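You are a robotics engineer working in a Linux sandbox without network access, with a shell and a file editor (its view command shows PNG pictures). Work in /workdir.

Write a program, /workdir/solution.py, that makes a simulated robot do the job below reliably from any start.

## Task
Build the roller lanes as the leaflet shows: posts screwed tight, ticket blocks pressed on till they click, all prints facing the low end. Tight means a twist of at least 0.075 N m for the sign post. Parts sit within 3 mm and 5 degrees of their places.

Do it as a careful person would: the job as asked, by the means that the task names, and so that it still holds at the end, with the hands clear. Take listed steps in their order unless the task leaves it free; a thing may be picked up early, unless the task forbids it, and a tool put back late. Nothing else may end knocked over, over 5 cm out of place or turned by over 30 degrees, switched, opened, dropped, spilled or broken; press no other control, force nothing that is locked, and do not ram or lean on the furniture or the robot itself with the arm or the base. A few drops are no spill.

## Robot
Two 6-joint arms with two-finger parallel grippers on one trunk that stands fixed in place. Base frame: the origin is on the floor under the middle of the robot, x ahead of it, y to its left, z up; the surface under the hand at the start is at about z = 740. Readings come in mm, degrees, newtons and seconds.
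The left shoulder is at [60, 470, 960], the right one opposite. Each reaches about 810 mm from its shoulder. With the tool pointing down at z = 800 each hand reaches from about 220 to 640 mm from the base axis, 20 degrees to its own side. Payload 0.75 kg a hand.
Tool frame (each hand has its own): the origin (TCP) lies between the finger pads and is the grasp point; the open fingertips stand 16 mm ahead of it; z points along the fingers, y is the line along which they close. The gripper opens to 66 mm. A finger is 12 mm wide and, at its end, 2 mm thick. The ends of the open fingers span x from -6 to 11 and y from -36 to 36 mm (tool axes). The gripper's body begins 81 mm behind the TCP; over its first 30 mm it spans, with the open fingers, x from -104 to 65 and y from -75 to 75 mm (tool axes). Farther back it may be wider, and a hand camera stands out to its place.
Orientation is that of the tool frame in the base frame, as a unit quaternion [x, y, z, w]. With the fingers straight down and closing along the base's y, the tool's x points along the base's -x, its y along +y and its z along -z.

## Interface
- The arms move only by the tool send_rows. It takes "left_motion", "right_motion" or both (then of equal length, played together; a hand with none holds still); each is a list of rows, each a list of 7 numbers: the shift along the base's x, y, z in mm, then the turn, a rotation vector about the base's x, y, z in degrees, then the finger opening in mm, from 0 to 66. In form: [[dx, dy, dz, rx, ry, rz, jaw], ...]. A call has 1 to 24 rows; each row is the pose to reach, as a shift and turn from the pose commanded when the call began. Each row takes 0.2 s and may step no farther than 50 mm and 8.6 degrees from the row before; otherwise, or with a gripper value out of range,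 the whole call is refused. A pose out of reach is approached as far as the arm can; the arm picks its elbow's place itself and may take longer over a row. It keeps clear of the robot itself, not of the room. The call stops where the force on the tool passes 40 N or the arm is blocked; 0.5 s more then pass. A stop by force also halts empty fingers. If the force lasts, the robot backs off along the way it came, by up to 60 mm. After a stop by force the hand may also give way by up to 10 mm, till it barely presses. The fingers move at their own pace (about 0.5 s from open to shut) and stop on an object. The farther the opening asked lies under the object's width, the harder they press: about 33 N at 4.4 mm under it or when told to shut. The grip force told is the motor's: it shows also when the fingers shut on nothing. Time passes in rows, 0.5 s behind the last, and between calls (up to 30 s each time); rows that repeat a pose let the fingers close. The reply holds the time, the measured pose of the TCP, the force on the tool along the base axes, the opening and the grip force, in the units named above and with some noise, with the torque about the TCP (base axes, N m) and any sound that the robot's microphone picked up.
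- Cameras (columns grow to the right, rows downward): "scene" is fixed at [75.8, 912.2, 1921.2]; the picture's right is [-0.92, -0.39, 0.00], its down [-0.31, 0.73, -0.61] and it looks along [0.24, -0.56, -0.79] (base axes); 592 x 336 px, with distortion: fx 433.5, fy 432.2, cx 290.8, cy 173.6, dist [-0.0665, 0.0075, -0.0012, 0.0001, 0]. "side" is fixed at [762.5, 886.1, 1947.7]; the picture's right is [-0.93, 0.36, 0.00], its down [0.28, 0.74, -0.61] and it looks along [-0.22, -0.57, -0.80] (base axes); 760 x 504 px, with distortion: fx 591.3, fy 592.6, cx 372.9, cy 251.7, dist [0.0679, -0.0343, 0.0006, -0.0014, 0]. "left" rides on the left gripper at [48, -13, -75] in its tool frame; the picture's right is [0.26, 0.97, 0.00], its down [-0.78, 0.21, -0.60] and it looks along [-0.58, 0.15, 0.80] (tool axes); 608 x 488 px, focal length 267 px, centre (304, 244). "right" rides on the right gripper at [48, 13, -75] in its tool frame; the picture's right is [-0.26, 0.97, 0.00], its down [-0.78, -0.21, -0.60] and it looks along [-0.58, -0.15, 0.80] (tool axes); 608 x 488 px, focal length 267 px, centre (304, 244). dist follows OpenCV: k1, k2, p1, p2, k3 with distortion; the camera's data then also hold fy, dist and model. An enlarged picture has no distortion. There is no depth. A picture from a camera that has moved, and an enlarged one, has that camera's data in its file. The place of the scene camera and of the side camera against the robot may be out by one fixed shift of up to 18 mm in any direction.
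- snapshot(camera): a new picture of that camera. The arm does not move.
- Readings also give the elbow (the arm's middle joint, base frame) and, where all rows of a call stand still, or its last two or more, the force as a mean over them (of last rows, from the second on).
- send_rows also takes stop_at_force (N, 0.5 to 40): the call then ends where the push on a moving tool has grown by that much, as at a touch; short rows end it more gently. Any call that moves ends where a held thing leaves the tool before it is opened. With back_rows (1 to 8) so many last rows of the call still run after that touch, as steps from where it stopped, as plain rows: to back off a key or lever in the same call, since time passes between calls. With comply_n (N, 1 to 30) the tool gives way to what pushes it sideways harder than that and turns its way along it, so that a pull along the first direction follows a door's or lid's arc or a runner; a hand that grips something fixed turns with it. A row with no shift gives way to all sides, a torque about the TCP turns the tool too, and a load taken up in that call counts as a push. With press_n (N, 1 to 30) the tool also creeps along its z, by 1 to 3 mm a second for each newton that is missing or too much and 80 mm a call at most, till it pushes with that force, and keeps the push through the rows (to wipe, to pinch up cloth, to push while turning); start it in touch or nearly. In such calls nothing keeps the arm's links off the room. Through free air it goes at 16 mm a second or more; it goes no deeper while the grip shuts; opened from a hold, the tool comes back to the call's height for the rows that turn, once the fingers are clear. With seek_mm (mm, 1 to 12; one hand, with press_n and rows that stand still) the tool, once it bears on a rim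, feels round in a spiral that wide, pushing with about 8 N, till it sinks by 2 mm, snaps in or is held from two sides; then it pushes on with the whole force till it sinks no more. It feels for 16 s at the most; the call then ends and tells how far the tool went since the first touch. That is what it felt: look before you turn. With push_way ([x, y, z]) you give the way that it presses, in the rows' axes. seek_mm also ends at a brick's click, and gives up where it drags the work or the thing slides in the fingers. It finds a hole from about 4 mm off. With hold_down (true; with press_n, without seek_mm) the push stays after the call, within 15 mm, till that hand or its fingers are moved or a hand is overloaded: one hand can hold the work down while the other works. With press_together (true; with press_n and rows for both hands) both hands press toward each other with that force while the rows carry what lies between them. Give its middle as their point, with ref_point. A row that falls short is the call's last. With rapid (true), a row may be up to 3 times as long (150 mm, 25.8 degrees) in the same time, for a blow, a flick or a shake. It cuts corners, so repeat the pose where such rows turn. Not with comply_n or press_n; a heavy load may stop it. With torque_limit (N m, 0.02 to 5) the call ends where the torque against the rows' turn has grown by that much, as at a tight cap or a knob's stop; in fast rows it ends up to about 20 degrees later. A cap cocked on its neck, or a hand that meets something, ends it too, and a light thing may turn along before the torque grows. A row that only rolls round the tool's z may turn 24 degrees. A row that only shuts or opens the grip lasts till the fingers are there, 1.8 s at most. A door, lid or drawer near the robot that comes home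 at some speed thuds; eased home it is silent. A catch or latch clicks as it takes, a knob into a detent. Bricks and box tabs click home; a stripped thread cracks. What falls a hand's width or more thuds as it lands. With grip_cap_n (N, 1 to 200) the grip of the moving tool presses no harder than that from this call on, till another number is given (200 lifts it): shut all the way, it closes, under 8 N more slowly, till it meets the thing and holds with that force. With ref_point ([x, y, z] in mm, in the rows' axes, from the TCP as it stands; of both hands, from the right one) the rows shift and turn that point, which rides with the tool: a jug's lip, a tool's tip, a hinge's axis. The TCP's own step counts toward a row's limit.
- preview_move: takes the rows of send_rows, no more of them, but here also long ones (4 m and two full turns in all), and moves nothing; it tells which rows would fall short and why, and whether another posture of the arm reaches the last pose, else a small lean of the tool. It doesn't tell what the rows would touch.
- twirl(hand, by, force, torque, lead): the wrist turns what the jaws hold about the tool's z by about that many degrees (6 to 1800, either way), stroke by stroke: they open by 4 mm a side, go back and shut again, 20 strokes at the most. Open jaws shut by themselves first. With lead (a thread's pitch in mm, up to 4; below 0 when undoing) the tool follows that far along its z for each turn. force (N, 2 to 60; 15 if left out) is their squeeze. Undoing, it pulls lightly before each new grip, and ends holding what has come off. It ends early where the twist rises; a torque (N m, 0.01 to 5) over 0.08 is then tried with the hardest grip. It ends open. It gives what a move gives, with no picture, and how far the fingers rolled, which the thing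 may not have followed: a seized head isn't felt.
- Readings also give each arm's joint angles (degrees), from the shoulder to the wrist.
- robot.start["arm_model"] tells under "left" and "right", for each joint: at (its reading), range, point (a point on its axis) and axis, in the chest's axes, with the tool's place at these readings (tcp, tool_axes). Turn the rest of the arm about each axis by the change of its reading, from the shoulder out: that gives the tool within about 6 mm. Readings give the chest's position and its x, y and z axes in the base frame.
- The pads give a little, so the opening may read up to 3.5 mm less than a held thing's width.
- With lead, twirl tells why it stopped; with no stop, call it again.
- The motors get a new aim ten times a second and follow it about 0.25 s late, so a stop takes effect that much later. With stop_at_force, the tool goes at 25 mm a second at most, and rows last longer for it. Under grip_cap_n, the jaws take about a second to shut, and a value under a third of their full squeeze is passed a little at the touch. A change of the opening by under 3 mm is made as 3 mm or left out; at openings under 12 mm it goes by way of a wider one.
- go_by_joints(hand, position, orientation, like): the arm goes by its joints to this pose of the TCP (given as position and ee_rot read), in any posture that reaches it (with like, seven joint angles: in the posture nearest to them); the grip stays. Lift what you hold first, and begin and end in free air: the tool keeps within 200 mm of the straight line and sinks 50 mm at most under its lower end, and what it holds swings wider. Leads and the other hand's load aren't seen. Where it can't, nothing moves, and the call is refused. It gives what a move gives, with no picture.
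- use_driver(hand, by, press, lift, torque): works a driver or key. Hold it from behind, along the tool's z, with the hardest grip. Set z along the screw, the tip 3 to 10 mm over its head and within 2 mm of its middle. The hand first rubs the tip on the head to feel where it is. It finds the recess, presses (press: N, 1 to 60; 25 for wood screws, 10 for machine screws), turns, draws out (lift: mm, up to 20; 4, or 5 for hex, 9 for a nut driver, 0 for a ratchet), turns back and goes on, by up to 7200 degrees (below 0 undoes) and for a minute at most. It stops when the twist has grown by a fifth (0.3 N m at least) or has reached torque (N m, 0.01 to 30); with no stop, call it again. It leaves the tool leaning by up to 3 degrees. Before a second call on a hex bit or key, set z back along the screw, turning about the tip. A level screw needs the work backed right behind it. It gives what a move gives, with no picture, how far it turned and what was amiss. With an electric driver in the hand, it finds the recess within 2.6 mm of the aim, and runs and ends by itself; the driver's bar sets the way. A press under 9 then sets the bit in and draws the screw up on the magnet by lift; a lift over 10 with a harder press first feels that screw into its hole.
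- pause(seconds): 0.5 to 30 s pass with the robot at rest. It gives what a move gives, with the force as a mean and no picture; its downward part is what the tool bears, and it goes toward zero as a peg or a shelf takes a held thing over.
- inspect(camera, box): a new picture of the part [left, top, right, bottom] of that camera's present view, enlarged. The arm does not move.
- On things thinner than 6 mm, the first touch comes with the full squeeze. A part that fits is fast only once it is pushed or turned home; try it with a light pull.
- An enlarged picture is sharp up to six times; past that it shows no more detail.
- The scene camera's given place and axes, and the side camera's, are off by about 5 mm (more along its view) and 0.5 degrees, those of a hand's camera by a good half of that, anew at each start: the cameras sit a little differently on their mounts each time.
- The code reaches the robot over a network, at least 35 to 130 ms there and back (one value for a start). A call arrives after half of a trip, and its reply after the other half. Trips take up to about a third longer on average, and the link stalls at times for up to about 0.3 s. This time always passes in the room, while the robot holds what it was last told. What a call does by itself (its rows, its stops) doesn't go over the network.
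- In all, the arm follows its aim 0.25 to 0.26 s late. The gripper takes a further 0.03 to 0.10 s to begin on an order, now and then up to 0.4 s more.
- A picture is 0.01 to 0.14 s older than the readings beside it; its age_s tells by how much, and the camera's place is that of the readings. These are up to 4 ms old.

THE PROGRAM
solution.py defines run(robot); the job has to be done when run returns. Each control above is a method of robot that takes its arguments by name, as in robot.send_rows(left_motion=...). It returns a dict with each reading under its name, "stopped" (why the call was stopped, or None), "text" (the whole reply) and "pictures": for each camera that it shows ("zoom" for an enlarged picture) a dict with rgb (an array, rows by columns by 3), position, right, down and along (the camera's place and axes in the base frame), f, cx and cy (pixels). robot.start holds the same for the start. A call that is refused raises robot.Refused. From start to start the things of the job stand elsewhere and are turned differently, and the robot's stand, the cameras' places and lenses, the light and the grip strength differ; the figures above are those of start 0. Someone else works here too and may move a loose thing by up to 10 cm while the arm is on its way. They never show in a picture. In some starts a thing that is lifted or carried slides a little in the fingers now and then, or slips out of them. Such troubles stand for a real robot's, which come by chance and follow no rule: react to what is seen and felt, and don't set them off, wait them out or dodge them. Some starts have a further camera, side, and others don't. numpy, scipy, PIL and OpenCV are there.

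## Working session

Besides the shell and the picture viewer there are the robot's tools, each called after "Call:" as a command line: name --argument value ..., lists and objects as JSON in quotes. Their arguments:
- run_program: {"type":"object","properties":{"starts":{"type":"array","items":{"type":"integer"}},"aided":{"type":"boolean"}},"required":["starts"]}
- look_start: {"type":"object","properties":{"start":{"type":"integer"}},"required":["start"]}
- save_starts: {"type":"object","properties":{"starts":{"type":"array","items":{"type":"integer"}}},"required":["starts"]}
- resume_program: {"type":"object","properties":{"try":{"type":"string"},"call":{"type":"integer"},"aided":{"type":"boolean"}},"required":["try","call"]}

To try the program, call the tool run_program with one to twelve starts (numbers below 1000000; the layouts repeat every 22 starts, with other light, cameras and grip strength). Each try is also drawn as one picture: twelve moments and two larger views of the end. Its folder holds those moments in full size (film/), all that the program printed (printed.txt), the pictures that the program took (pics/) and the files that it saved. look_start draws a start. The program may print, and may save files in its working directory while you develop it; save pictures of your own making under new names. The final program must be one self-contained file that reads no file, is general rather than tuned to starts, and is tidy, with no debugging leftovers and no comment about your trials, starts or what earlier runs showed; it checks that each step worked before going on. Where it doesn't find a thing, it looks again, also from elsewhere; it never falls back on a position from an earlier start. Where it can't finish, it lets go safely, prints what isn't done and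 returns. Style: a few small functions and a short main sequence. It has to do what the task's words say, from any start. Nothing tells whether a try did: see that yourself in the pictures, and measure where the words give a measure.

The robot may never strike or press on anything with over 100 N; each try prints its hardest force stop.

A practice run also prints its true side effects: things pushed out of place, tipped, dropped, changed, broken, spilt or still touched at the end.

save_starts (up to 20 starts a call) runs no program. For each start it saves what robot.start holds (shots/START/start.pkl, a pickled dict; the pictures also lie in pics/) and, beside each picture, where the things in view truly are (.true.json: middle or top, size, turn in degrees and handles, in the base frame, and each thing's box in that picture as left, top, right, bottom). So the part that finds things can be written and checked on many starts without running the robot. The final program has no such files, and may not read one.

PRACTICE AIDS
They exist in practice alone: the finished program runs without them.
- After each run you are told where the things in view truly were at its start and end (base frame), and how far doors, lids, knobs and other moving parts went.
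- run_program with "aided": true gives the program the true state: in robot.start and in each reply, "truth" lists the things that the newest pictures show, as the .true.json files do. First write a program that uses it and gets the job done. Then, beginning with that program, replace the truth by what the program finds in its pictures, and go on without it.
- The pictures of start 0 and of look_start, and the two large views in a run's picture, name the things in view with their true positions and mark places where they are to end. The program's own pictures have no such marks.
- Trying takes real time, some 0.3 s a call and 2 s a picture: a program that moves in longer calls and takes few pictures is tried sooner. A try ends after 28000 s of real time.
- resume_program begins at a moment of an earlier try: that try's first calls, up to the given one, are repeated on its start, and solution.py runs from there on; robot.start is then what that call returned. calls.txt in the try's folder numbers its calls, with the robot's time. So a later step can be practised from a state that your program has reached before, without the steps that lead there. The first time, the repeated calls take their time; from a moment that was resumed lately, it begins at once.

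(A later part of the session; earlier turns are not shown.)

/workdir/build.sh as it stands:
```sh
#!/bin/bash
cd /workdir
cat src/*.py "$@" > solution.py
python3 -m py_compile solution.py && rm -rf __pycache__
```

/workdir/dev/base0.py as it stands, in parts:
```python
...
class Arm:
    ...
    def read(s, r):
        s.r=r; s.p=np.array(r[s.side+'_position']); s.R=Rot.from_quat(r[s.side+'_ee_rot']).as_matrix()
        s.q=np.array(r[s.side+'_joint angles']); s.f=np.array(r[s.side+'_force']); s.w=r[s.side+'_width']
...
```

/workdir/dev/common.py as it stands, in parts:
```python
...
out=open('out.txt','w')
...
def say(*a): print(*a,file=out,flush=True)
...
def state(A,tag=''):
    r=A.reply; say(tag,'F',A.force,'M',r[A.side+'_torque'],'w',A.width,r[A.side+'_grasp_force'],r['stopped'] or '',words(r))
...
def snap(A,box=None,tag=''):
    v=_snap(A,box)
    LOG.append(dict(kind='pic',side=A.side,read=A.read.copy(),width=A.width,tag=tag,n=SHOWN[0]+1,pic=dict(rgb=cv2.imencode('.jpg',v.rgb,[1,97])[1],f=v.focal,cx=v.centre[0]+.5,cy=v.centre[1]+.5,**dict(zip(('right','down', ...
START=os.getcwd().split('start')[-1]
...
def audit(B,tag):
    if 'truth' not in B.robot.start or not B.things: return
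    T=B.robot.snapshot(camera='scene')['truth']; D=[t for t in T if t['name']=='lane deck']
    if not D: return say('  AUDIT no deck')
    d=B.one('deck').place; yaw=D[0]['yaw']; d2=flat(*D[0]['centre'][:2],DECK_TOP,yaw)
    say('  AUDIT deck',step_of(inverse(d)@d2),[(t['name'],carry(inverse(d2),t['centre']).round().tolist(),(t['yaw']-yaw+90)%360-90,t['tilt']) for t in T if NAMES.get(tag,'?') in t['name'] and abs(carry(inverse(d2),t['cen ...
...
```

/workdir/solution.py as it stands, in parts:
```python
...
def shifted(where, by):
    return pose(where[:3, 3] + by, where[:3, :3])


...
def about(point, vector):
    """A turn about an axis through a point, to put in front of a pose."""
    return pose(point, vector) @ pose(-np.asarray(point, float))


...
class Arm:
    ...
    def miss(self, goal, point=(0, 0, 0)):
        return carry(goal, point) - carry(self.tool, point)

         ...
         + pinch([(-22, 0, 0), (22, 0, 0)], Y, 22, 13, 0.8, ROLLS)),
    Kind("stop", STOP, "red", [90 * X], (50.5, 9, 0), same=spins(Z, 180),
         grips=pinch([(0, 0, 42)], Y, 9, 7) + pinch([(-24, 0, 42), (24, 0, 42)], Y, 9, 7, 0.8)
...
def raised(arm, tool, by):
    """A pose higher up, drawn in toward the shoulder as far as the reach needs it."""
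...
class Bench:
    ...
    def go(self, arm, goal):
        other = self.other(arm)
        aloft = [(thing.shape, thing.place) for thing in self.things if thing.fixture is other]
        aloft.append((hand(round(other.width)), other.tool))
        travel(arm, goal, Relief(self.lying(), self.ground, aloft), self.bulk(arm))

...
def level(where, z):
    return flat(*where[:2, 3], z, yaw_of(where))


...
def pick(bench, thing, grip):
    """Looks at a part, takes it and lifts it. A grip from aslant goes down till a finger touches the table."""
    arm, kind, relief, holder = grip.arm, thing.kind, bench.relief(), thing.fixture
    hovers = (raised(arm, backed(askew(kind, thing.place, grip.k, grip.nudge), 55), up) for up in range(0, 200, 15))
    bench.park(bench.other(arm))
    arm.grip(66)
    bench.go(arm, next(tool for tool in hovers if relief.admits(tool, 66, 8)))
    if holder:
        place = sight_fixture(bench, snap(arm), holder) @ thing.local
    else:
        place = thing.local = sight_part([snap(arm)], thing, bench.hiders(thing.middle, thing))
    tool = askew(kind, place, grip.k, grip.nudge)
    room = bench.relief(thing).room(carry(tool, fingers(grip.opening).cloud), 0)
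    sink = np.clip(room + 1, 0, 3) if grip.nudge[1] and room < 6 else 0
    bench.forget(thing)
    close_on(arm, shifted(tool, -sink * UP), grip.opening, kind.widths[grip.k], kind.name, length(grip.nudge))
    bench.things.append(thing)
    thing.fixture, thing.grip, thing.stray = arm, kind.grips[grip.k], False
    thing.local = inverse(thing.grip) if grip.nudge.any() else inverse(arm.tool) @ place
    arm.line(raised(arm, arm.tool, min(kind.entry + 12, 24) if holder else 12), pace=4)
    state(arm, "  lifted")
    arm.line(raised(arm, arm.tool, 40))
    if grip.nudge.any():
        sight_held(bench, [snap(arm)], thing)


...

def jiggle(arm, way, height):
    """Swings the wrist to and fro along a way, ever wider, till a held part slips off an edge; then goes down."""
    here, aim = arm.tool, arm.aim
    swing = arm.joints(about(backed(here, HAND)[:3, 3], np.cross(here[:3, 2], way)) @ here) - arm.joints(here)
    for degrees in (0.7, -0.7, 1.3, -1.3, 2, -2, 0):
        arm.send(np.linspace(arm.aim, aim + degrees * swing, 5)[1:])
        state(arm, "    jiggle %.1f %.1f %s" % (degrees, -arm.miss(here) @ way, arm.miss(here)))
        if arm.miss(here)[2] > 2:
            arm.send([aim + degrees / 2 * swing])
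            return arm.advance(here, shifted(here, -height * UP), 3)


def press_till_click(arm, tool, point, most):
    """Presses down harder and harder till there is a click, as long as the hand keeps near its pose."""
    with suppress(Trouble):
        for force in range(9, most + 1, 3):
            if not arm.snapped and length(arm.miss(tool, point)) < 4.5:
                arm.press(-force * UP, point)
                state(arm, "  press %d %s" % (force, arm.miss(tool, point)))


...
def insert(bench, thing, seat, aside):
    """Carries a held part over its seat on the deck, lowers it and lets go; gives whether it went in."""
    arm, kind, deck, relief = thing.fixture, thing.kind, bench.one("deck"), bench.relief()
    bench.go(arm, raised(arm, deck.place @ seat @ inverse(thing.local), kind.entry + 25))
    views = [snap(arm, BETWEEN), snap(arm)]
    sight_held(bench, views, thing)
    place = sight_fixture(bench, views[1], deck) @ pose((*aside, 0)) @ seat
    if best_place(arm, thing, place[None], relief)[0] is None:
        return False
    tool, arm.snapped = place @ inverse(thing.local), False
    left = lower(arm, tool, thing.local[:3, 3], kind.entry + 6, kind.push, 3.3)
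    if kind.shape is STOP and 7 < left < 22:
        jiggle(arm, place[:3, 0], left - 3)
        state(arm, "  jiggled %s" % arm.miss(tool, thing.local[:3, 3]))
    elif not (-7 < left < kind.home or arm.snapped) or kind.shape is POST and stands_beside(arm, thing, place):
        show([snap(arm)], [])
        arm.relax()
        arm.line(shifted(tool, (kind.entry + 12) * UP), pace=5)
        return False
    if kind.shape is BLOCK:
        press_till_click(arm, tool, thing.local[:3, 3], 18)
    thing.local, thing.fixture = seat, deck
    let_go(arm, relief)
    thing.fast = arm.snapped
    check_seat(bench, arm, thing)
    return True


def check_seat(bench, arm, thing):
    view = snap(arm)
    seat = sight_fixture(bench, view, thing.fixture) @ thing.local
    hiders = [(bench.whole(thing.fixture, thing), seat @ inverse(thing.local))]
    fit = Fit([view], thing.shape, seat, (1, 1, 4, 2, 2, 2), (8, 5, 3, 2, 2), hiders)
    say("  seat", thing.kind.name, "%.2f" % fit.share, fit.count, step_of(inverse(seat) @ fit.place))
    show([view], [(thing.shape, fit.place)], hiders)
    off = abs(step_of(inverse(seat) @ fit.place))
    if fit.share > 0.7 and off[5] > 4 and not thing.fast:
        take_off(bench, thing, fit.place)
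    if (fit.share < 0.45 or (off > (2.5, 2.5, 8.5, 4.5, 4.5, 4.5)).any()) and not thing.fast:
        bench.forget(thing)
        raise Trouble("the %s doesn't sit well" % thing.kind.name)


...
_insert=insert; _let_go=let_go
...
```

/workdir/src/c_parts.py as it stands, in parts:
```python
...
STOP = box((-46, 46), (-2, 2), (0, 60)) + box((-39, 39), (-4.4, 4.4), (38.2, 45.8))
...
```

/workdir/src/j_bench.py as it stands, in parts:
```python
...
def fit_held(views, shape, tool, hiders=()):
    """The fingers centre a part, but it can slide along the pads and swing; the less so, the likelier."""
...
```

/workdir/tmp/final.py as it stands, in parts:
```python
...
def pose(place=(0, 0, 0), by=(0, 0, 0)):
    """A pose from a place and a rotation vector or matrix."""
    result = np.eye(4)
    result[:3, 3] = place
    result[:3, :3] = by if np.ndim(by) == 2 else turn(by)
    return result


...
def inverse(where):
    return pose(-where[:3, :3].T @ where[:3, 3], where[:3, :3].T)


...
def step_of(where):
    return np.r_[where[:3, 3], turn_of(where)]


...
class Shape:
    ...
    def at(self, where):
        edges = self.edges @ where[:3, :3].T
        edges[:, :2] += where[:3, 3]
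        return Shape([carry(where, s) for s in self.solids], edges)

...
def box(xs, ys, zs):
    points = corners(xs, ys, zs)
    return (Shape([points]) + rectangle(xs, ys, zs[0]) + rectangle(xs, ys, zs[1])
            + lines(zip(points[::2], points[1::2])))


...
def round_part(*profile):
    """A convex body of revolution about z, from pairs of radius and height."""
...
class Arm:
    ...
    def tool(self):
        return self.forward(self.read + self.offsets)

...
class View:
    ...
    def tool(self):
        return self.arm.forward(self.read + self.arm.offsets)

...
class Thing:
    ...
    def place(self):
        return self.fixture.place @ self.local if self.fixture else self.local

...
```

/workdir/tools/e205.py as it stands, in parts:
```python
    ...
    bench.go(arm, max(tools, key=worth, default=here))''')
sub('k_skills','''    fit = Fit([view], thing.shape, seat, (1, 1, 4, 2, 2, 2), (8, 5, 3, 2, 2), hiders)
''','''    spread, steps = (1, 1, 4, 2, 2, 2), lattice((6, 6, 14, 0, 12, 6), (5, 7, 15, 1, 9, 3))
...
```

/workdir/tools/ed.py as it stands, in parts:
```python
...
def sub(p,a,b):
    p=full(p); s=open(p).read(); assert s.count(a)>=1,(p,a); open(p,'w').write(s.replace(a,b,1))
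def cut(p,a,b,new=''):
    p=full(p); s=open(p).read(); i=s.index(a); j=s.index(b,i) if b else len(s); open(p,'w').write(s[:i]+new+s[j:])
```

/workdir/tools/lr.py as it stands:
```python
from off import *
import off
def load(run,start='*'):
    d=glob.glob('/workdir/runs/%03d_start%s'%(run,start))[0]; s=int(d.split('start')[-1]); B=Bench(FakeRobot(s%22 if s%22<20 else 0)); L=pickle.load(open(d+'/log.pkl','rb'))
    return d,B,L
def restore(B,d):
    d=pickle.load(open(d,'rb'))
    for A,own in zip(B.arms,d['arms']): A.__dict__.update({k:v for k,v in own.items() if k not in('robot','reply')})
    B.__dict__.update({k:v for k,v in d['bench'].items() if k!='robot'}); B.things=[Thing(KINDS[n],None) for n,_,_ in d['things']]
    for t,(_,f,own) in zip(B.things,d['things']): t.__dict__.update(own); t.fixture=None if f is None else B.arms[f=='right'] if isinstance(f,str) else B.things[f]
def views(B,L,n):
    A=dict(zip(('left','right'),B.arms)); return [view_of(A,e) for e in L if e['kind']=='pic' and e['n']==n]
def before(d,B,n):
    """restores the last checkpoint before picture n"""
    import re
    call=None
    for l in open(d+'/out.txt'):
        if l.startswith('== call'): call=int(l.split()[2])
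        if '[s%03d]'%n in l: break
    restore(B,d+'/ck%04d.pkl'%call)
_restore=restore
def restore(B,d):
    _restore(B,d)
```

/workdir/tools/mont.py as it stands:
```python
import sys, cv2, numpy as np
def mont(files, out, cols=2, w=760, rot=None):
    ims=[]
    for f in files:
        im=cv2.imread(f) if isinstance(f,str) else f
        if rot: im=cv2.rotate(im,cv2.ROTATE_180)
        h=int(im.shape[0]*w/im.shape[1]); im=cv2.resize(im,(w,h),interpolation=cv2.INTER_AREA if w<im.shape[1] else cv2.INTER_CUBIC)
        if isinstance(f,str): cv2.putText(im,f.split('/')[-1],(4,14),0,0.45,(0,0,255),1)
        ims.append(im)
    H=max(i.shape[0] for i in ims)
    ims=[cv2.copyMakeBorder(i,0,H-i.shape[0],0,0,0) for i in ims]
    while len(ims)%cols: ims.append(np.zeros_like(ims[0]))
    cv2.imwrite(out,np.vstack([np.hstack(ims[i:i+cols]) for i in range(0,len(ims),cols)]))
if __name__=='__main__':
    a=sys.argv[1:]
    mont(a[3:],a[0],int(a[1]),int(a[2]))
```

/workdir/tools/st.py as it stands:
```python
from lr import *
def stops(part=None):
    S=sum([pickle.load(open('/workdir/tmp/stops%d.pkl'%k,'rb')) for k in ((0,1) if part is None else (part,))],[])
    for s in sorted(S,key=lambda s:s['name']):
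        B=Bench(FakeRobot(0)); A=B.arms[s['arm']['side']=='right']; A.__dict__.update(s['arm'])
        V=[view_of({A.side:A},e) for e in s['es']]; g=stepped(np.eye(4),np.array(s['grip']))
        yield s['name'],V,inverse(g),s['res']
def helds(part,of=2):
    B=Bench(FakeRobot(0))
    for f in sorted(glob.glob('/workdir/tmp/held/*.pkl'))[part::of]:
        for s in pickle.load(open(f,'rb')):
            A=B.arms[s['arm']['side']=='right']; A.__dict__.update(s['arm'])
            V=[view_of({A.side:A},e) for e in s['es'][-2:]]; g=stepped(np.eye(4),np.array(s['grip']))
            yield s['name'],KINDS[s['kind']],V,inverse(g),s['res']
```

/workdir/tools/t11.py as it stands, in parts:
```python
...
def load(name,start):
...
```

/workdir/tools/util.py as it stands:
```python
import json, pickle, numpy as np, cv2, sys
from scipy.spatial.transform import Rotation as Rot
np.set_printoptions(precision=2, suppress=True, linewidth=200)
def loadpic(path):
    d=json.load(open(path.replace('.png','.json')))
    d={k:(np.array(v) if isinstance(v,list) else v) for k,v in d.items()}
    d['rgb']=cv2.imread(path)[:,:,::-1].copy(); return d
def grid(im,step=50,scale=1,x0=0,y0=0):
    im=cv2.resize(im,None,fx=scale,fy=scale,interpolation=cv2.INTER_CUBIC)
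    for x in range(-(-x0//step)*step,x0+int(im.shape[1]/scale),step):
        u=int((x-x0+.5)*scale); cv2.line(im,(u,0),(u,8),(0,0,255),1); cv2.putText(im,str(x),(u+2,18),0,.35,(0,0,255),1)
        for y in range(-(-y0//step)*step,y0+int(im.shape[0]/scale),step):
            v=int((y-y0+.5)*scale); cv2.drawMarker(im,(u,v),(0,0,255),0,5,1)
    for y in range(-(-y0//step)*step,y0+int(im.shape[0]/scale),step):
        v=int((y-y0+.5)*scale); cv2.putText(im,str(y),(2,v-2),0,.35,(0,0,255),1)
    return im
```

```bash
cd /workdir/tools; cat off.py | head -30; cat two.sh; cat > t132.py <<'EOF'
from st import *
import sys
part=int(sys.argv[1])
P=box((-46, 46), (-2, 2), (0, 60))
M={'box':STOP}
for r in (4.5,4.2): M['r%.1f'%r]=P+round_part((r,-39),(r,39)).at(pose((0,0,42),(0,90,0)))
R=[]
for name,V,local,res in stops(part):
    row=[]
    for k,S in M.items():
        f=fit_held(V,S.at(local),V[0].tool)
        d=step_of(inverse(V[0].tool@local@pose((0,0,42)))@f.place@local@pose((0,0,42)))
        s=np.sign(local[0,0])
        row.append([f.share,d[0]*s,d[2],d[4]*s])
    R.append((name,np.degrees(np.arcsin(local[0,2])),np.array(row)))
pickle.dump(R,open('/workdir/tmp/t132_%d.pkl'%part,'wb'))
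EOF
(timeout 550 python3 t132.py 0 & timeout 550 python3 t132.py 1; wait) 2>&1 | grep -v challenged | tail -5
python3 - <<'EOF'
import pickle,numpy as np
np.set_printoptions(precision=2,suppress=True,linewidth=200)
R=sum([pickle.load(open('/workdir/tmp/t132_%d.pkl'%k,'rb')) for k in (0,1)],[])
A=np.array([r[2] for r in R]); L=np.array([r[1] for r in R]); print(len(R))
for nm,m in (('all',L<999),('lean<-15',L<-15),('upright',abs(L)<=15),('lean>15',L>15)):
    print(nm,m.sum()); md=np.median(A[m],0); print(np.c_[md,np.percentile(abs(A[m]-md),80,axis=0)])
EOF
```

```text
"""offline helpers: load src, fake arms"""
import sys,pickle,glob,json,time
sys.path.insert(0,'/workdir/tools')
for f in sorted(glob.glob('/workdir/src/*.py')): exec(compile(open(f).read(),f,'exec'),globals())
from util import loadpic, grid
from mont import mont
say=show=state=checkpoint=peek=lambda *a:None
np.set_printoptions(precision=2, suppress=True, linewidth=200)
class FakeRobot:
    def __init__(s,start): s.start=pickle.load(open(f'/workdir/shots/{start}/start.pkl','rb'))
def arms_for(start):
    r=FakeRobot(start); return {s:Arm(r,s) for s in ('left','right')}
def view_of(A,e):
    if e['pic']['rgb'].ndim<3: e['pic']['rgb']=cv2.imdecode(e['pic']['rgb'],1)
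    a=A[e['side']]; a.read=e['read']; a.width=e['width']; return View(a,e['pic'])
def draw(view,things,scale=2,im=None,col=(0,0,255),hiders=(),gamma=1.0):
    if im is None: im=cv2.resize((255*(view.rgb[:,:,::-1]/255.)**gamma).astype(np.uint8),None,fx=scale,fy=scale,interpolation=cv2.INTER_CUBIC)
    for shape,where in things:
        P,D=view.samples(shape,where,hiders,4/scale*1.5)
        for u in view.pixels(carry(inverse(view.camera)@where,P)): cv2.circle(im,(int((u[0]+.5)*scale*16-8),int((u[1]+.5)*scale*16-8)),10,col,-1,cv2.LINE_AA,4)
    return im
def ray(view,uv):
    c=view.camera; return c[:3,3],unit(c[:3,:3]@np.r_[(np.array(uv,float)-view.centre)/view.focal,1])
def meet(rays):
    M=[np.eye(3)-np.outer(d,d) for o,d in rays]; p=np.linalg.solve(sum(M),sum(m@o for m,(o,d) in zip(M,rays)))
    return p,[round(float(length(m@(p-o))),2) for m,(o,d) in zip(M,rays)]
def on_plane(r,where,axis,value):
    i=inverse(where); o=carry(i,r[0]); d=i[:3,:3]@r[1]; return o+d*(value-o[axis])/d[axis]
def load_run(run):
    run=glob.glob(f'/workdir/runs/{run:03d}_*')[0] if isinstance(run,int) else run
#!/bin/bash
export OMP_NUM_THREADS=1 OPENBLAS_NUM_THREADS=1; p=$1; shift
(timeout 570 python3 $p 0 "$@" > ../tmp/a.txt 2>&1 & timeout 570 python3 $p 1 "$@" > ../tmp/b.txt 2>&1; wait); sort ../tmp/a.txt ../tmp/b.txt
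95
all 95
[[ 0.84  0.08  1.59 -0.16  0.08  1.33  1.53  0.86]
 [ 0.84  0.03  1.64 -0.15  0.08  1.22  2.05  0.76]
 [ 0.85  0.05  1.4  -0.13  0.08  1.22  2.12  0.8 ]]
lean<-15 15
[[ 0.76  0.61  0.49  0.11  0.06  0.75  2.01  0.72]
 [ 0.78  0.26  0.52 -0.1   0.05  0.76  2.37  0.74]
 [ 0.8   0.41  0.38 -0.08  0.08  0.65  2.09  0.99]]
upright 60
[[ 0.86  0.12  1.85 -0.15  0.07  1.31  1.38  0.57]
 [ 0.85  0.19  1.79 -0.13  0.07  1.03  1.86  0.78]
 [ 0.84  0.05  1.53 -0.14  0.08  1.24  1.56  0.64]]
lean>15 20
[[ 0.84 -0.74  1.81 -0.47  0.07  0.98  1.5   1.23]
 [ 0.88 -0.98  1.68 -0.27  0.06  0.9   1.52  0.69]
 [ 0.88 -0.57  1.48 -0.18  0.07  1.11  1.76  0.9 ]]
```

```bash
cd /workdir; grep -n "def raised" -A12 src/i_plan.py; grep -n "def travel" -A32 src/i_plan.py; grep -n "def make_out" -B16 -A16 src/h_find.py; cat tools/ed.py
```

```text
31:def raised(arm, tool, by):
32-    """A pose higher up, drawn in toward the shoulder as far as the reach needs it."""
33-    tool = shifted(tool, by * UP)
34-    inward = unit((arm.shoulder - tool[:3, 3]) * [1, 1, 0])
35-    while arm.stretch(tool) > REACH - 2 and length((arm.shoulder - tool[:3, 3])[:2]) > 200:
36-        tool = shifted(tool, 2 * inward)
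37-    return tool
38-
39-
40-def askew(kind, place, k, nudge):
41-    """The tool poses of some grips, turned about the point held: round the upright, and rolled across the jaws."""
42-    tools, points = place @ kind.grips[k], carry(place, kind.points[k])
43-    tools[..., :3, 3] -= points
191:def travel(arm, goal, relief, points):
192-    """Swings an arm to a pose so that some points of the tool pass over or round whatever is in between."""
193-    ends = np.array([arm.tool, goal])
194-    rooms = {margin: [relief.room(carry(tool, points), margin) for tool in ends] for margin in relief.tops}
195-
196-    def clear(tool, climb, most, *margins):
197-        rise = climb * length((ends - tool)[:, :3, 3]) - 4
198-        return all(relief.room(carry(tool, points), margin) > min(most, *(rooms[margin] + rise)) for margin in margins)
199-
200-    cares = (0.5, 28, 10, 2), (0.2, 28, 10, 2), (0.5, 28, 10), (0.5, 28, 4), (0, 28, 10), (0, 8, 10), (0, 8, 4)
201-    asides = [(0, up) for up in range(0, 300, 50)] + [(90, 0), (90, 90)]
202-    detours = sorted(itertools.product(asides, repeat=2), key=np.sum)
203-    for care, detour in itertools.product(cares, detours):
204-        marks = [raised(arm, backed(tool, by), up) for tool, (by, up) in zip(ends, detour) if by or up]
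205-        joints = arm.joints(np.array([arm.tool, *marks, goal]))
206-        path = np.vstack([np.linspace(a, b, 8 + int(abs(b - a).max() / 3)) for a, b in zip(joints, joints[1:])])
207-        if all(arm.spare(mark) > 0 for mark in marks) and all(clear(arm.forward(q), *care) for q in path):
208-            if care != cares[0]: say("  low way", care)
209-            return arm.swing(*marks, goal)
210-    raise Trouble("no free way for the %s hand" % arm.side)
172-def hunt(views, kind, things, free):
173-    """Rough poses for a part where most of its colour is unexplained."""
174-    signs, tops = [unexplained(view, kind.colours[0], things, free) for view in views], -grown(-heights(things), 4)
175-    spots = GRID[free * grown(tops, 50) > TABLE]
176-    turns = Rotation.random(30000, 0).as_matrix().reshape(15, -1, 3, 3)
177-    score, place = breed(views, signs, kind, tops, CHANCE.choice(spots, turns.shape[:2]), turns, (12, 10, 8), 0)[0]
178-    say("  hunt", kind.name, "%.2f" % score, place[:3, 3])
179-    if score < 0.2:
180-        return []
181-    turns = turns[:, :600]
182-    place = breed(views, signs, kind, tops, np.tile(place[:3, 3], (15, 600, 1)), turns, (10, 8, 6, 5, 4, 3), 0.5)[0][1]
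183-    lines = twins(kind, place)[:, None]
184-    found = breed(views, signs, kind, tops, lines[..., :3, 3], lines[..., :3, :3], (8, 6, 5, 4, 3, 3, 2, 2), 2)
185-    return [place @ pose(-kind.pivot) for _, place in found[:8]]
186-
187-
188:def make_out(views, kind, guesses, hiders):
189-    """How well the views show a part in the best of some rough poses, and the pose that they give it."""
190-    def worth(view):
191-        return len(view.samples(kind.shape, guesses[0], hiders)[0])
192-
193-    near, centred = sorted(views, key=worth)[-5:], kind.shape.at(pose(-kind.middle))
194-    fits = [Fit(near, centred, guess @ pose(kind.middle), (4, 4, 4, 6, 6, 6), (10, 6, 4, 3), hiders)
195-            for guess in guesses]
196-    place = max(fits, key=lambda fit: fit.count * fit.share).place
197-    base = flat(*place[:3, 3], yaw_of(place))
198-    share, place = consensus(near, kind, kind.shape, base, inverse(base) @ place @ pose(-kind.middle), hiders)
199-    inside = carry(place, (kind.painted.cloud + kind.pivot) / 2)
200-    tint = np.median([view.pick(view.colours[kind.colours[0]], view.pixels(carry(inverse(view.camera), inside))).mean()
201-                      for view in near])
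202-    buried = sum((shape.distance(carry(inverse(at), inside)) < 0).mean() for shape, at in hiders)
203-    say("    tint", "%.2f %.2f %.2f" % (share, tint, buried))
204-    return share - max(0.3 - tint, 0) - 3 * max(buried - 0.03, 0), place
def full(p): return '/workdir/'+(p if '/' in p else 'src/%s.py'%p)
def sub(p,a,b):
    p=full(p); s=open(p).read(); assert s.count(a)>=1,(p,a); open(p,'w').write(s.replace(a,b,1))
def cut(p,a,b,new=''):
    p=full(p); s=open(p).read(); i=s.index(a); j=s.index(b,i) if b else len(s); open(p,'w').write(s[:i]+new+s[j:])
```

```bash
cd /workdir/tools; python3 - <<'EOF'
from ed import *
cut('k_skills','def jiggle','def press_till_click')
sub('k_skills','''    if kind.shape is STOP and 7 < left < 22:
        jiggle(arm, place[:3, 0], left - 3)
        state(arm, "  jiggled %s" % arm.miss(tool, thing.local[:3, 3]))
    elif not (''','''    if not (''')
sub('g_world','(50.5, 9, 0)','(50.5, 6, 0)')
sub('k_skills','min(kind.entry + 12, 24) if holder else 12), pace=4)','24), pace=4)')
sub('k_skills','''def check_seat(bench, arm, thing):
    view = snap(arm)
''','''def check_seat(bench, arm, thing):
    """Looks at a part that was just let go; at a stop from the side, where it shows whether it stands level."""
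    if thing.shape is STOP:
        sides = (shifted(arm.tool, by * thing.place[:3, 1]) for by in (-100, 100))
        bench.go(arm, raised(arm, max(sides, key=arm.spare), 0))
    view = snap(arm)
''')
EOF
cd ..; cat > dev/stoptest.py <<'EOF'
_undone=undone
def undone(B): return [s for s in _undone(B) if s[0].name in('rail','stop')]
def check_unit(B): pass
def hemmed_in(B,t): return False
_sight_held=sight_held; _insert=insert; WRONG=[8,-9] if int(START)%2 else [-8,9]; ARM=[None]; DONE=[]
def sight_held(B,views,thing):
    _sight_held(B,views,thing)
    if ARM[0]: say('WRONG',ARM[0]); thing.local=thing.local@about((0,0,42),ARM[0]*Y)
def insert(B,thing,seat,aside):
    key=seat[0,3]; ARM[0]=WRONG[int(key>0)] if thing.kind.name=='stop' and DONE.count(key)<3 else None
    DONE.append(key)
    try: return _insert(B,thing,seat,aside)
    finally: ARM[0]=None
_check_seat=check_seat
def check_seat(B,arm,thing):
    if thing.kind.name=='stop': DONE.extend([thing.local[0,3]]*3); audit(B,'stop')
    _check_seat(B,arm,thing)
EOF
./build.sh dev/common.py dev/stoptest.py; python3 -c "import ast;ast.parse(open('/workdir/solution.py').read())"
```

```text
(no output)
```

Call:
run_program --starts '[110,111,120,121,124,126,127,129]' --aided true

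```text
start 110: the program ran to its end; ended at 898 s after 506 calls; force stops 0; side effects: none; picture: runs/046_start110/film.png
truly, at the start (base frame, mm): lane deck middle [496.0, 57.0, 756.0], turned 3.0 degrees; side rail middle [378.0, -150.0, 778.0], turned -82.0 degrees; side rail middle [384.0, -200.0, 778.0], turned -82.0 degrees; side rail middle [391.0, -249.0, 778.0], turned -82.0 degrees; roller middle [449.0, 361.0, 758.0], turned 100.0 degrees; roller middle [371.0, 379.0, 757.0], turned -94.0 degrees; roller middle [292.0, 271.0, 754.0], turned -159.0 degrees; roller middle [558.0, 278.0, 751.0], turned -99.0 degrees; roller middle [315.0, 132.0, 751.0], turned 27.0 degrees; roller middle [303.0, 34.0, 751.0], turned -51.0 degrees; roller middle [485.0, 506.0, 751.0], turned 159.0 degrees; roller middle [498.0, 278.0, 757.0], turned -90.0 degrees; front stop middle [318.0, -345.0, 774.0], turned -82.0 degrees; front stop middle [368.0, -338.0, 774.0], turned -82.0 degrees; header sign middle [720.0, -166.0, 765.0], turned 127.0 degrees; sign post middle [439.0, -304.0, 815.0], turned -82.0 degrees
truly, at the end (base frame, mm): lane deck middle [466.0, 60.0, 756.0], turned 3.0 degrees; side rail middle [563.0, 66.0, 784.0], turned 4.0 degrees; side rail middle [370.0, 54.0, 784.0], turned 3.0 degrees; side rail middle [466.0, 60.0, 784.0], turned 3.0 degrees; roller middle [449.0, 361.0, 758.0], turned 100.0 degrees; roller middle [371.0, 379.0, 757.0], turned -94.0 degrees; roller middle [292.0, 271.0, 754.0], turned -159.0 degrees; roller middle [558.0, 278.0, 751.0], turned -99.0 degrees; roller middle [464.0, 603.0, 751.0], turned -152.0 degrees; roller middle [404.0, 665.0, 751.0], turned 40.0 degrees; roller middle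 [485.0, 506.0, 751.0], turned 159.0 degrees; roller middle [498.0, 278.0, 757.0], turned -90.0 degrees; front stop middle [523.0, -31.0, 795.0], turned 4.0 degrees; front stop middle [423.0, -37.0, 797.0], turned 3.0 degrees; header sign middle [720.0, -166.0, 765.0], turned 127.0 degrees; sign post middle [439.0, -303.0, 815.0], turned -82.0 degrees
DONE 0

start 111: the program ran to its end; ended at 1345 s after 739 calls; force stops 0; side effects: none; picture: runs/046_start111/film.png
truly, at the start (base frame, mm): lane deck middle [420.0, -153.0, 756.0], turned 91.0 degrees; side rail middle [501.0, -361.0, 778.0], turned -110.0 degrees; side rail middle [484.0, -408.0, 778.0], turned -110.0 degrees; side rail middle [467.0, -455.0, 778.0], turned -110.0 degrees; roller middle [273.0, 90.0, 751.0], turned -88.0 degrees; roller middle [587.0, 121.0, 751.0], turned -64.0 degrees; roller middle [516.0, 252.0, 757.0], turned 95.0 degrees; roller middle [378.0, -6.0, 751.0], turned -2.0 degrees; roller middle [324.0, 295.0, 754.0], turned 82.0 degrees; roller middle [388.0, 148.0, 757.0], turned -54.0 degrees; roller middle [388.0, 299.0, 754.0], turned 76.0 degrees; roller middle [498.0, 78.0, 757.0], turned -90.0 degrees; front stop middle [358.0, -506.0, 774.0], turned -110.0 degrees; front stop middle [405.0, -523.0, 774.0], turned -110.0 degrees; header sign middle [655.0, -512.0, 765.0], turned -92.0 degrees; sign post middle [484.0, -525.0, 815.0], turned -110.0 degrees
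truly, at the end (base frame, mm): lane deck middle [421.0, -153.0, 756.0], turned 91.0 degrees; side rail middle [418.0, -57.0, 784.0], turned 91.0 degrees; side rail middle [420.0, -153.0, 784.0], turned 91.0 degrees; side rail middle [423.0, -249.0, 784.0], turned 91.0 degrees; roller middle [273.0, 90.0, 751.0], turned -88.0 degrees; roller middle [587.0, 121.0, 751.0], turned -64.0 degrees; roller middle [516.0, 252.0, 757.0], turned 95.0 degrees; roller middle [378.0, -6.0, 751.0], turned -2.0 degrees; roller middle [324.0, 295.0, 754.0], turned 82.0 degrees; roller middle [388.0, 148.0, 757.0], turned -54.0 degrees; roller middle [388.0, 299.0, 754.0], turned 76.0 degrees; roller middle [498.0, 78.0, 757.0], turned -90.0 degrees; front stop middle [516.0, -200.0, 797.0], turned 91.0 degrees; front stop middle [514.0, -103.0, 797.0], turned 91.0 degrees; header sign middle [655.0, -512.0, 765.0], turned -92.0 degrees; sign post middle [484.0, -525.0, 815.0], turned -110.0 degrees
DONE 4

start 120: the program ran to its end; ended at 955 s after 559 calls; force stops 0; side effects: none; picture: runs/046_start120/film.png
truly, at the start (base frame, mm): lane deck middle [531.0, 40.0, 756.0], turned -86.0 degrees; side rail middle [440.0, -174.0, 778.0], turned -85.0 degrees; side rail middle [444.0, -224.0, 778.0], turned -85.0 degrees; side rail middle [448.0, -274.0, 778.0], turned -85.0 degrees; roller middle [324.0, 463.0, 751.0], turned 62.0 degrees; roller middle [411.0, 196.0, 751.0], turned -1.0 degrees; roller middle [496.0, 402.0, 757.0], turned -90.0 degrees; roller middle [400.0, 481.0, 755.0], turned -103.0 degrees; roller middle [581.0, 532.0, 751.0], turned -20.0 degrees; roller middle [323.0, 19.0, 751.0], turned -80.0 degrees; roller middle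 [624.0, 370.0, 751.0], turned 175.0 degrees; roller middle [548.0, 278.0, 757.0], turned -90.0 degrees; front stop middle [370.0, -366.0, 774.0], turned -85.0 degrees; front stop middle [420.0, -362.0, 774.0], turned -85.0 degrees; header sign middle [655.0, -403.0, 765.0], turned 90.0 degrees; sign post middle [493.0, -331.0, 815.0], turned -85.0 degrees
truly, at the end (base frame, mm): lane deck middle [446.0, 77.0, 756.0], turned -89.0 degrees; side rail middle [444.0, 173.0, 784.0], turned -89.0 degrees; side rail middle [447.0, 77.0, 784.0], turned -89.0 degrees; side rail middle [449.0, -19.0, 784.0], turned -88.0 degrees; roller middle [324.0, 463.0, 751.0], turned 62.0 degrees; roller middle [461.0, 610.0, 751.0], turned -91.0 degrees; roller middle [496.0, 402.0, 757.0], turned -90.0 degrees; roller middle [400.0, 481.0, 755.0], turned -103.0 degrees; roller middle [581.0, 532.0, 751.0], turned -20.0 degrees; roller middle [380.0, 670.0, 751.0], turned 54.0 degrees; roller middle [624.0, 370.0, 751.0], turned 175.0 degrees; roller middle [548.0, 278.0, 757.0], turned -90.0 degrees; front stop middle [354.0, 30.0, 795.0], turned 91.0 degrees; front stop middle [352.0, 124.0, 797.0], turned 91.0 degrees; header sign middle [655.0, -403.0, 765.0], turned 90.0 degrees; sign post middle [493.0, -331.0, 815.0], turned -85.0 degrees
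DONE 0

start 121: the program ran to its end; ended at 891 s after 502 calls; force stops 0; side effects: none; picture: runs/046_start121/film.png
truly, at the start (base frame, mm): lane deck middle [520.0, 101.0, 756.0], turned -1.0 degrees; side rail middle [522.0, -103.0, 778.0], turned -103.0 degrees; side rail middle [511.0, -152.0, 778.0], turned -103.0 degrees; side rail middle [499.0, -200.0, 778.0], turned -103.0 degrees; roller middle [339.0, 515.0, 754.0], turned 170.0 degrees; roller middle [320.0, 372.0, 751.0], turned 95.0 degrees; roller middle [482.0, 552.0, 751.0], turned -19.0 degrees; roller middle [548.0, 452.0, 757.0], turned -90.0 degrees; roller middle [360.0, 144.0, 751.0], turned 84.0 degrees; roller middle [444.0, 328.0, 757.0], turned -90.0 degrees; roller middle [637.0, 549.0, 751.0], turned 154.0 degrees; roller middle [667.0, 279.0, 751.0], turned -94.0 degrees; front stop middle [397.0, -264.0, 774.0], turned -103.0 degrees; front stop middle [446.0, -275.0, 774.0], turned -103.0 degrees; header sign middle [326.0, -271.0, 765.0], turned -93.0 degrees; sign post middle [524.0, -268.0, 815.0], turned -103.0 degrees
truly, at the end (base frame, mm): lane deck middle [455.0, 101.0, 756.0], turned -1.0 degrees; side rail middle [358.0, 103.0, 784.0], turned -2.0 degrees; side rail middle [551.0, 99.0, 784.0], turned -1.0 degrees; side rail middle [455.0, 101.0, 784.0], turned -1.0 degrees; roller middle [339.0, 515.0, 754.0], turned 170.0 degrees; roller middle [320.0, 372.0, 751.0], turned 95.0 degrees; roller middle [482.0, 552.0, 751.0], turned -19.0 degrees; roller middle [548.0, 452.0, 757.0], turned -90.0 degrees; roller middle [448.0, 646.0, 751.0], turned -140.0 degrees; roller middle [444.0, 328.0, 757.0], turned -90.0 degrees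; roller middle [637.0, 549.0, 751.0], turned 154.0 degrees; roller middle [667.0, 279.0, 751.0], turned -94.0 degrees; front stop middle [502.0, 6.0, 797.0], turned -1.0 degrees; front stop middle [407.0, 7.0, 796.0], turned -1.0 degrees; header sign middle [326.0, -271.0, 765.0], turned -93.0 degrees; sign post middle [524.0, -268.0, 815.0], turned -103.0 degrees
DONE 0

start 124: the program ran to its end; ended at 703 s after 408 calls; force stops 0; side effects: none; picture: runs/046_start124/film.png
truly, at the start (base frame, mm): lane deck middle [466.0, 0.0, 756.0], turned -96.0 degrees; side rail middle [392.0, -221.0, 778.0], turned -63.0 degrees; side rail middle [415.0, -266.0, 778.0], turned -63.0 degrees; side rail middle [438.0, -310.0, 778.0], turned -63.0 degrees; roller middle [328.0, 395.0, 757.0], turned -94.0 degrees; roller middle [399.0, 336.0, 757.0], turned -89.0 degrees; roller middle [277.0, 187.0, 751.0], turned -120.0 degrees; roller middle [536.0, 284.0, 756.0], turned 22.0 degrees; roller middle [642.0, 371.0, 751.0], turned 9.0 degrees; roller middle [401.0, 212.0, 757.0], turned -89.0 degrees; roller middle [453.0, 213.0, 757.0], turned -89.0 degrees; roller middle [505.0, 214.0, 757.0], turned -89.0 degrees; front stop middle [401.0, -425.0, 774.0], turned -63.0 degrees; front stop middle [445.0, -402.0, 774.0], turned -63.0 degrees; header sign middle [685.0, -115.0, 765.0], turned -110.0 degrees; sign post middle [501.0, -346.0, 815.0], turned -63.0 degrees
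truly, at the end (base frame, mm): lane deck middle [466.0, 0.0, 756.0], turned -96.0 degrees; side rail middle [455.0, -96.0, 784.0], turned -96.0 degrees; side rail middle [476.0, 97.0, 784.0], turned -96.0 degrees; side rail middle [466.0, 2.0, 784.0], turned -96.0 degrees; roller middle [328.0, 395.0, 757.0], turned -94.0 degrees; roller middle [399.0, 336.0, 757.0], turned -89.0 degrees; roller middle [277.0, 187.0, 751.0], turned -120.0 degrees; roller middle [536.0, 284.0, 756.0], turned 22.0 degrees; roller middle [642.0, 371.0, 751.0], turned 9.0 degrees; roller middle [401.0, 212.0, 757.0], turned -89.0 degrees; roller middle [453.0, 213.0, 757.0], turned -89.0 degrees; roller middle [505.0, 214.0, 757.0], turned -89.0 degrees; front stop middle [378.0, 63.0, 795.0], turned -96.0 degrees; front stop middle [366.0, -41.0, 794.0], turned -96.0 degrees; header sign middle [685.0, -115.0, 765.0], turned -110.0 degrees; sign post middle [500.0, -345.0, 815.0], turned -63.0 degrees
DONE 0

start 126: the program ran to its end; ended at 1253 s after 737 calls; force stops 0; side effects: none; picture: runs/046_start126/film.png
truly, at the start (base frame, mm): lane deck middle [530.0, -18.0, 756.0], turned -83.0 degrees; side rail middle [437.0, -191.0, 778.0], turned -92.0 degrees; side rail middle [435.0, -241.0, 778.0], turned -92.0 degrees; side rail middle [434.0, -291.0, 778.0], turned -92.0 degrees; roller middle [322.0, 393.0, 751.0], turned 89.0 degrees; roller middle [324.0, 204.0, 751.0], turned 175.0 degrees; roller middle [711.0, 307.0, 751.0], turned 150.0 degrees; roller middle [548.0, 352.0, 757.0], turned -90.0 degrees; roller middle [319.0, 59.0, 751.0], turned 99.0 degrees; roller middle [342.0, 266.0, 754.0], turned 25.0 degrees; roller middle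 [496.0, 228.0, 757.0], turned -90.0 degrees; roller middle [681.0, 163.0, 751.0], turned -166.0 degrees; front stop middle [346.0, -373.0, 774.0], turned -92.0 degrees; front stop middle [396.0, -374.0, 774.0], turned -92.0 degrees; header sign middle [717.0, -335.0, 765.0], turned 145.0 degrees; sign post middle [472.0, -352.0, 815.0], turned -92.0 degrees
truly, at the end (base frame, mm): lane deck middle [438.0, 17.0, 756.0], turned -85.0 degrees; side rail middle [431.0, 113.0, 784.0], turned -85.0 degrees; side rail middle [439.0, 17.0, 784.0], turned -85.0 degrees; side rail middle [446.0, -80.0, 784.0], turned -85.0 degrees; roller middle [322.0, 393.0, 751.0], turned 89.0 degrees; roller middle [324.0, 204.0, 751.0], turned 175.0 degrees; roller middle [711.0, 307.0, 751.0], turned 150.0 degrees; roller middle [548.0, 352.0, 757.0], turned -90.0 degrees; roller middle [458.0, 610.0, 751.0], turned -171.0 degrees; roller middle [342.0, 266.0, 754.0], turned 25.0 degrees; roller middle [496.0, 228.0, 757.0], turned -90.0 degrees; roller middle [681.0, 163.0, 751.0], turned -166.0 degrees; front stop middle [349.0, -42.0, 795.0], turned 95.0 degrees; front stop middle [341.0, 57.0, 797.0], turned 95.0 degrees; header sign middle [717.0, -335.0, 765.0], turned 145.0 degrees; yellow ticket block middle [612.0, 232.0, 749.0], turned -101.0 degrees
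DONE 1

start 127: the program ran to its end; ended at 1208 s after 658 calls; force stops 0; side effects: none; picture: runs/046_start127/film.png
truly, at the start (base frame, mm): lane deck middle [448.0, 117.0, 756.0], turned -93.0 degrees; side rail middle [473.0, -128.0, 778.0], turned -101.0 degrees; side rail middle [464.0, -177.0, 778.0], turned -101.0 degrees; side rail middle [454.0, -226.0, 778.0], turned -101.0 degrees; roller middle [322.0, 405.0, 751.0], turned -58.0 degrees; roller middle [351.0, 511.0, 755.0], turned -10.0 degrees; roller middle [522.0, 566.0, 751.0], turned -10.0 degrees; roller middle [677.0, 252.0, 751.0], turned 92.0 degrees; roller middle [652.0, 474.0, 751.0], turned 70.0 degrees; roller middle [444.0, 328.0, 757.0], turned -90.0 degrees; roller middle [496.0, 328.0, 757.0], turned -90.0 degrees; roller middle [548.0, 328.0, 757.0], turned -90.0 degrees; front stop middle [355.0, -293.0, 774.0], turned -101.0 degrees; front stop middle [404.0, -303.0, 774.0], turned -101.0 degrees; header sign middle [757.0, -298.0, 765.0], turned -71.0 degrees; sign post middle [482.0, -292.0, 815.0], turned -101.0 degrees
truly, at the end (base frame, mm): lane deck middle [448.0, 117.0, 756.0], turned -93.0 degrees; side rail middle [452.0, 213.0, 784.0], turned -93.0 degrees; side rail middle [447.0, 117.0, 784.0], turned -93.0 degrees; side rail middle [443.0, 22.0, 784.0], turned -93.0 degrees; roller middle [322.0, 405.0, 751.0], turned -58.0 degrees; roller middle [351.0, 511.0, 755.0], turned -10.0 degrees; roller middle [522.0, 566.0, 751.0], turned -10.0 degrees; roller middle [677.0, 252.0, 751.0], turned 92.0 degrees; roller middle [652.0, 474.0, 751.0], turned 70.0 degrees; roller middle [444.0, 328.0, 757.0], turned -90.0 degrees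; roller middle [496.0, 328.0, 757.0], turned -90.0 degrees; roller middle [548.0, 328.0, 757.0], turned -90.0 degrees; front stop middle [356.0, 169.0, 797.0], turned -93.0 degrees; front stop middle [351.0, 73.0, 797.0], turned -93.0 degrees; header sign middle [757.0, -298.0, 765.0], turned -71.0 degrees; sign post middle [482.0, -293.0, 815.0], turned -101.0 degrees
DONE 1

start 129: the program ran to its end; ended at 1013 s after 608 calls; force stops 0; side effects: lanes stop is still touched; picture: runs/046_start129/film.png
truly, at the start (base frame, mm): lane deck middle [489.0, -122.0, 756.0], turned -86.0 degrees; side rail middle [484.0, -292.0, 778.0], turned -88.0 degrees; side rail middle [486.0, -342.0, 778.0], turned -88.0 degrees; side rail middle [488.0, -392.0, 778.0], turned -88.0 degrees; roller middle [338.0, 300.0, 751.0], turned 91.0 degrees; roller middle [667.0, 213.0, 751.0], turned 176.0 degrees; roller middle [484.0, 319.0, 756.0], turned -116.0 degrees; roller middle [311.0, 268.0, 751.0], turned -98.0 degrees; roller middle [452.0, 12.0, 751.0], turned -155.0 degrees; roller middle [305.0, 113.0, 751.0], turned -57.0 degrees; roller middle [679.0, 141.0, 751.0], turned 153.0 degrees; roller middle [575.0, 314.0, 756.0], turned 36.0 degrees; front stop middle [406.0, -480.0, 774.0], turned -88.0 degrees; front stop middle [456.0, -478.0, 774.0], turned -88.0 degrees; header sign middle [569.0, -617.0, 765.0], turned 157.0 degrees; sign post middle [530.0, -450.0, 815.0], turned -88.0 degrees
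truly, at the end (base frame, mm): lane deck middle [489.0, -122.0, 756.0], turned -86.0 degrees; side rail middle [483.0, -26.0, 784.0], turned -86.0 degrees; side rail middle [489.0, -122.0, 784.0], turned -86.0 degrees; side rail middle [495.0, -218.0, 784.0], turned -86.0 degrees; roller middle [338.0, 300.0, 751.0], turned 91.0 degrees; roller middle [667.0, 213.0, 751.0], turned 176.0 degrees; roller middle [484.0, 319.0, 756.0], turned -116.0 degrees; roller middle [311.0, 268.0, 751.0], turned -98.0 degrees; roller middle [452.0, 12.0, 751.0], turned -155.0 degrees; roller middle [305.0, 113.0, 751.0], turned -57.0 degrees; roller middle [679.0, 141.0, 751.0], turned 153.0 degrees; roller middle [575.0, 314.0, 756.0], turned 36.0 degrees; front stop middle [398.0, -180.0, 795.0], turned 94.0 degrees; front stop middle [391.0, -79.0, 976.0], turned -86.0 degrees; header sign middle [569.0, -617.0, 765.0], turned 157.0 degrees; sign post middle [530.0, -450.0, 815.0], turned -88.0 degrees
Not done: set stop
GAVE UP
```

```bash
cd /workdir/tools; cat > t133.py <<'EOF'
import glob,re,sys
def nums(s): return [float(x) for x in re.findall(r'-?\d+\.?\d*(?:e-?\d+)?',s)]
for d in sorted(glob.glob('/workdir/runs/%s_start*'%sys.argv[1])):
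    s=''; on=False; nx=False
    for l in open(d+'/out.txt'):
        v=nums(l)
        if l.startswith('plan stop'): on=True; s+='\n'+d.split('start')[1]+' plan z%.0f c%.1f'%(v[2],v[3])
        if not on: continue
        if l.startswith('WRONG'): s+=' W%d'%v[0]
        if l.startswith('hand over'): s+=' HO'
        if 'held stop' in l: s+=' |p%.0f'%(v[6])
        if 'lowered' in l: s+=' low %.0f'%v[2]
        if 'seat stop' in l: s+=' seat %.2f x%.1f z%.1f p%.1f'%(v[0],v[2],v[4],v[6]); nx=True
        if l.startswith('    [s') and nx: s+=' s%d'%v[0]; nx=False
        if 'AUDIT' in l and 'stop' in l: a=' A'+' '.join('%d/%d/%d'%(float(x),float(z),int(t)) for x,z,t in re.findall(r"stop', \[(\S+), \S+, (\S+)\], \S+, (\d+)",l)); s+=a if a not in s[-70:] else ''
        if '  stray' in l: s+=' stray %.2f z%.1f'%(v[0],v[3])
        if 'TROUBLE' in l: s+='\n   '+l.split('[')[0][:60]
    print(s,end='')
EOF
python3 t133.py 046
```

```text
110 plan z774 c1.6 |p0 W9 low -2 A52/34/5 seat 0.94 x0.6 z-0.6 p-1.3 s30
110 plan z774 c8.1 HO |p-0 HO |p0 |p0 W-8 low -9 |p-8 W-8 low -9 |p-8 W-8 low -9 |p-7 low -12 |p-4 low -15 |p-0 low -2 A52/34/5 -48/36/0 seat 0.93 x-0.2 z1.3 p-0.5 s54
111 plan z774 c0.5 |p0 W8 low -1 A-45/35/7 seat 0.43 x0.1 z-0.1 p0.1 s23
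   TROUBLE the stop doesn't sit well  stray 0.87 z796.7
111 plan z797 c0.5 |p1 low -1 A-48/36/0 seat 0.87 x0.2 z1.2 p0.3 s31
111 plan z774 c7.3 |p-1 W-9 low -52 |p9 W-9 low -52 |p10 W-9 low -52 |p10 HO |p0 HO |p-0 |p-0 low -18 |p5 low -48 |p0 low -13 |p-0 low -57
   TROUBLE the stop doesn't go in  |p5 W-9 low -50 |p11 W-9 low -52 |p11 W-9 low -5 A-50/36/0 45/34/6 seat 0.38 x-0.0 z-1.6 p0.1 s71
   TROUBLE the stop doesn't sit well  stray 0.85 z795.8
111 plan z796 c0.9 |p0 W-9 low -2 A-50/36/0 45/34/6 seat 0.35 x-0.1 z0.4 p-0.6 s79
   TROUBLE the stop doesn't sit well  stray 0.87 z796.8
111 plan z797 c0.9 |p-1 low -1 A-49/36/0 48/36/0 seat 0.97 x-0.2 z2.4 p-0.3 s87
120 plan z774 c0.6 |p0 W9 low -15 |p5 W9 low -2 A45/33/5 seat 0.97 x0.2 z0.9 p-1.9 s40
120 plan z774 c7.0 HO |p0 |p-1 W-8 low -54 |p-10 W-8 low -55 |p-9 W-8 low -51 |p-15 low -9 HO |p2 HO |p0 |p0 low -2 A45/34/5 -49/36/0 seat 0.99 x0.6 z2.5 p0.5 s63
121 plan z774 c2.3 |p-0 W-9 HO |p-8 HO |p-0 |p-0 W-9 HO |p-6 HO |p-0 |p-2 W-9 low -6 |p10 low -1 A47/36/0 seat 0.84 x-0.3 z-0.7 p-0.2 s47
121 plan z774 c7.0 HO |p1 |p3 W8 low -2 A49/36/0 -46/35/6 seat 0.82 x0.0 z-0.3 p-2.8 s54
124 plan z774 c0.9 |p1 W-8 low -9 |p9 W-8 low -10 |p7 W-8 low -11 |p8 low -16 |p-0 low -20 |p1 low -2 A-50/36/1 seat 0.95 x-0.4 z2.7 p-0.6 s40
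124 plan z774 c7.4 HO |p-4 |p1 W9 low -2 A-53/34/5 51/33/5 seat 0.87 x-0.0 z4.8 p-0.7 s47
126 plan z774 c0.5 |p-1 W9 low -8 |p11 W9 low -17 |p-8 W9 low -23 |p7 low -16 |p-4 low -18 |p2 low -1 A49/36/0 seat 0.95 x-0.3 z0.8 p-0.3 s49
126 plan z774 c7.3 HO |p-1 |p-2 W-8 low -10 |p-8 W-8 low -50 HO |p-8
   TROUBLE the fingers missed the stop  HO |p0 HO |p-2 |p4 W-8 low -54 |p-8 W-8 low -8 |p-10 W-8 low -54 |p-8 low -7 |p0 low -1 A51/34/5 -48/36/0 seat 0.92 x-0.2 z1.9 p-0.2 s82
127 plan z774 c3.3 |p-0 W8 HO |p8 HO |p2 |p-0 W8 HO |p9 HO |p2 |p-0 W8 HO |p8 HO |p-0 |p1 low -12 |p-0 low -13 |p-0 low -13 |p-0 low -15 |p0 low -14
   TROUBLE the stop doesn't go in  |p0 low -13 |p-0 low -13 |p0 low -0 A-47/36/0 seat 0.62 x-0.4 z1.4 p0.2 s65
127 plan z774 c7.3 HO |p-2 |p-2 W-9 low -55 |p-9 W-9 low -55 |p-9 W-9 low -55 |p-9 low -57 |p-14 HO |p-1 HO |p-1 |p0 low -2 A-47/36/0 49/36/0 seat 0.85 x-0.0 z1.4 p-0.1 s90
129 plan z774 c0.4 |p-0 W-9 low -1 A51/33/5 seat 0.96 x-0.4 z-2.4 p1.9 s23
129 plan z774 c7.7 |p0 W8 HO |p5 HO |p0 |p-0 W8 low -8 |p-6 W8 low -22 |p-10 low -16 |p-0 low -16 |p-1 low -11 |p6 low -16 |p1 low -10
   TROUBLE the stop doesn't go in  |p-7 low -15 |p0 low -14 |p-2 low -15 |p1 low -16 |p1 low -16 |p0 low -15 |p-1 low -16 |p-3 low -15
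   TROUBLE the stop doesn't go in 
   TROUBLE no room to lay the stop down 
   TROUBLE no room to lay the stop down 
```

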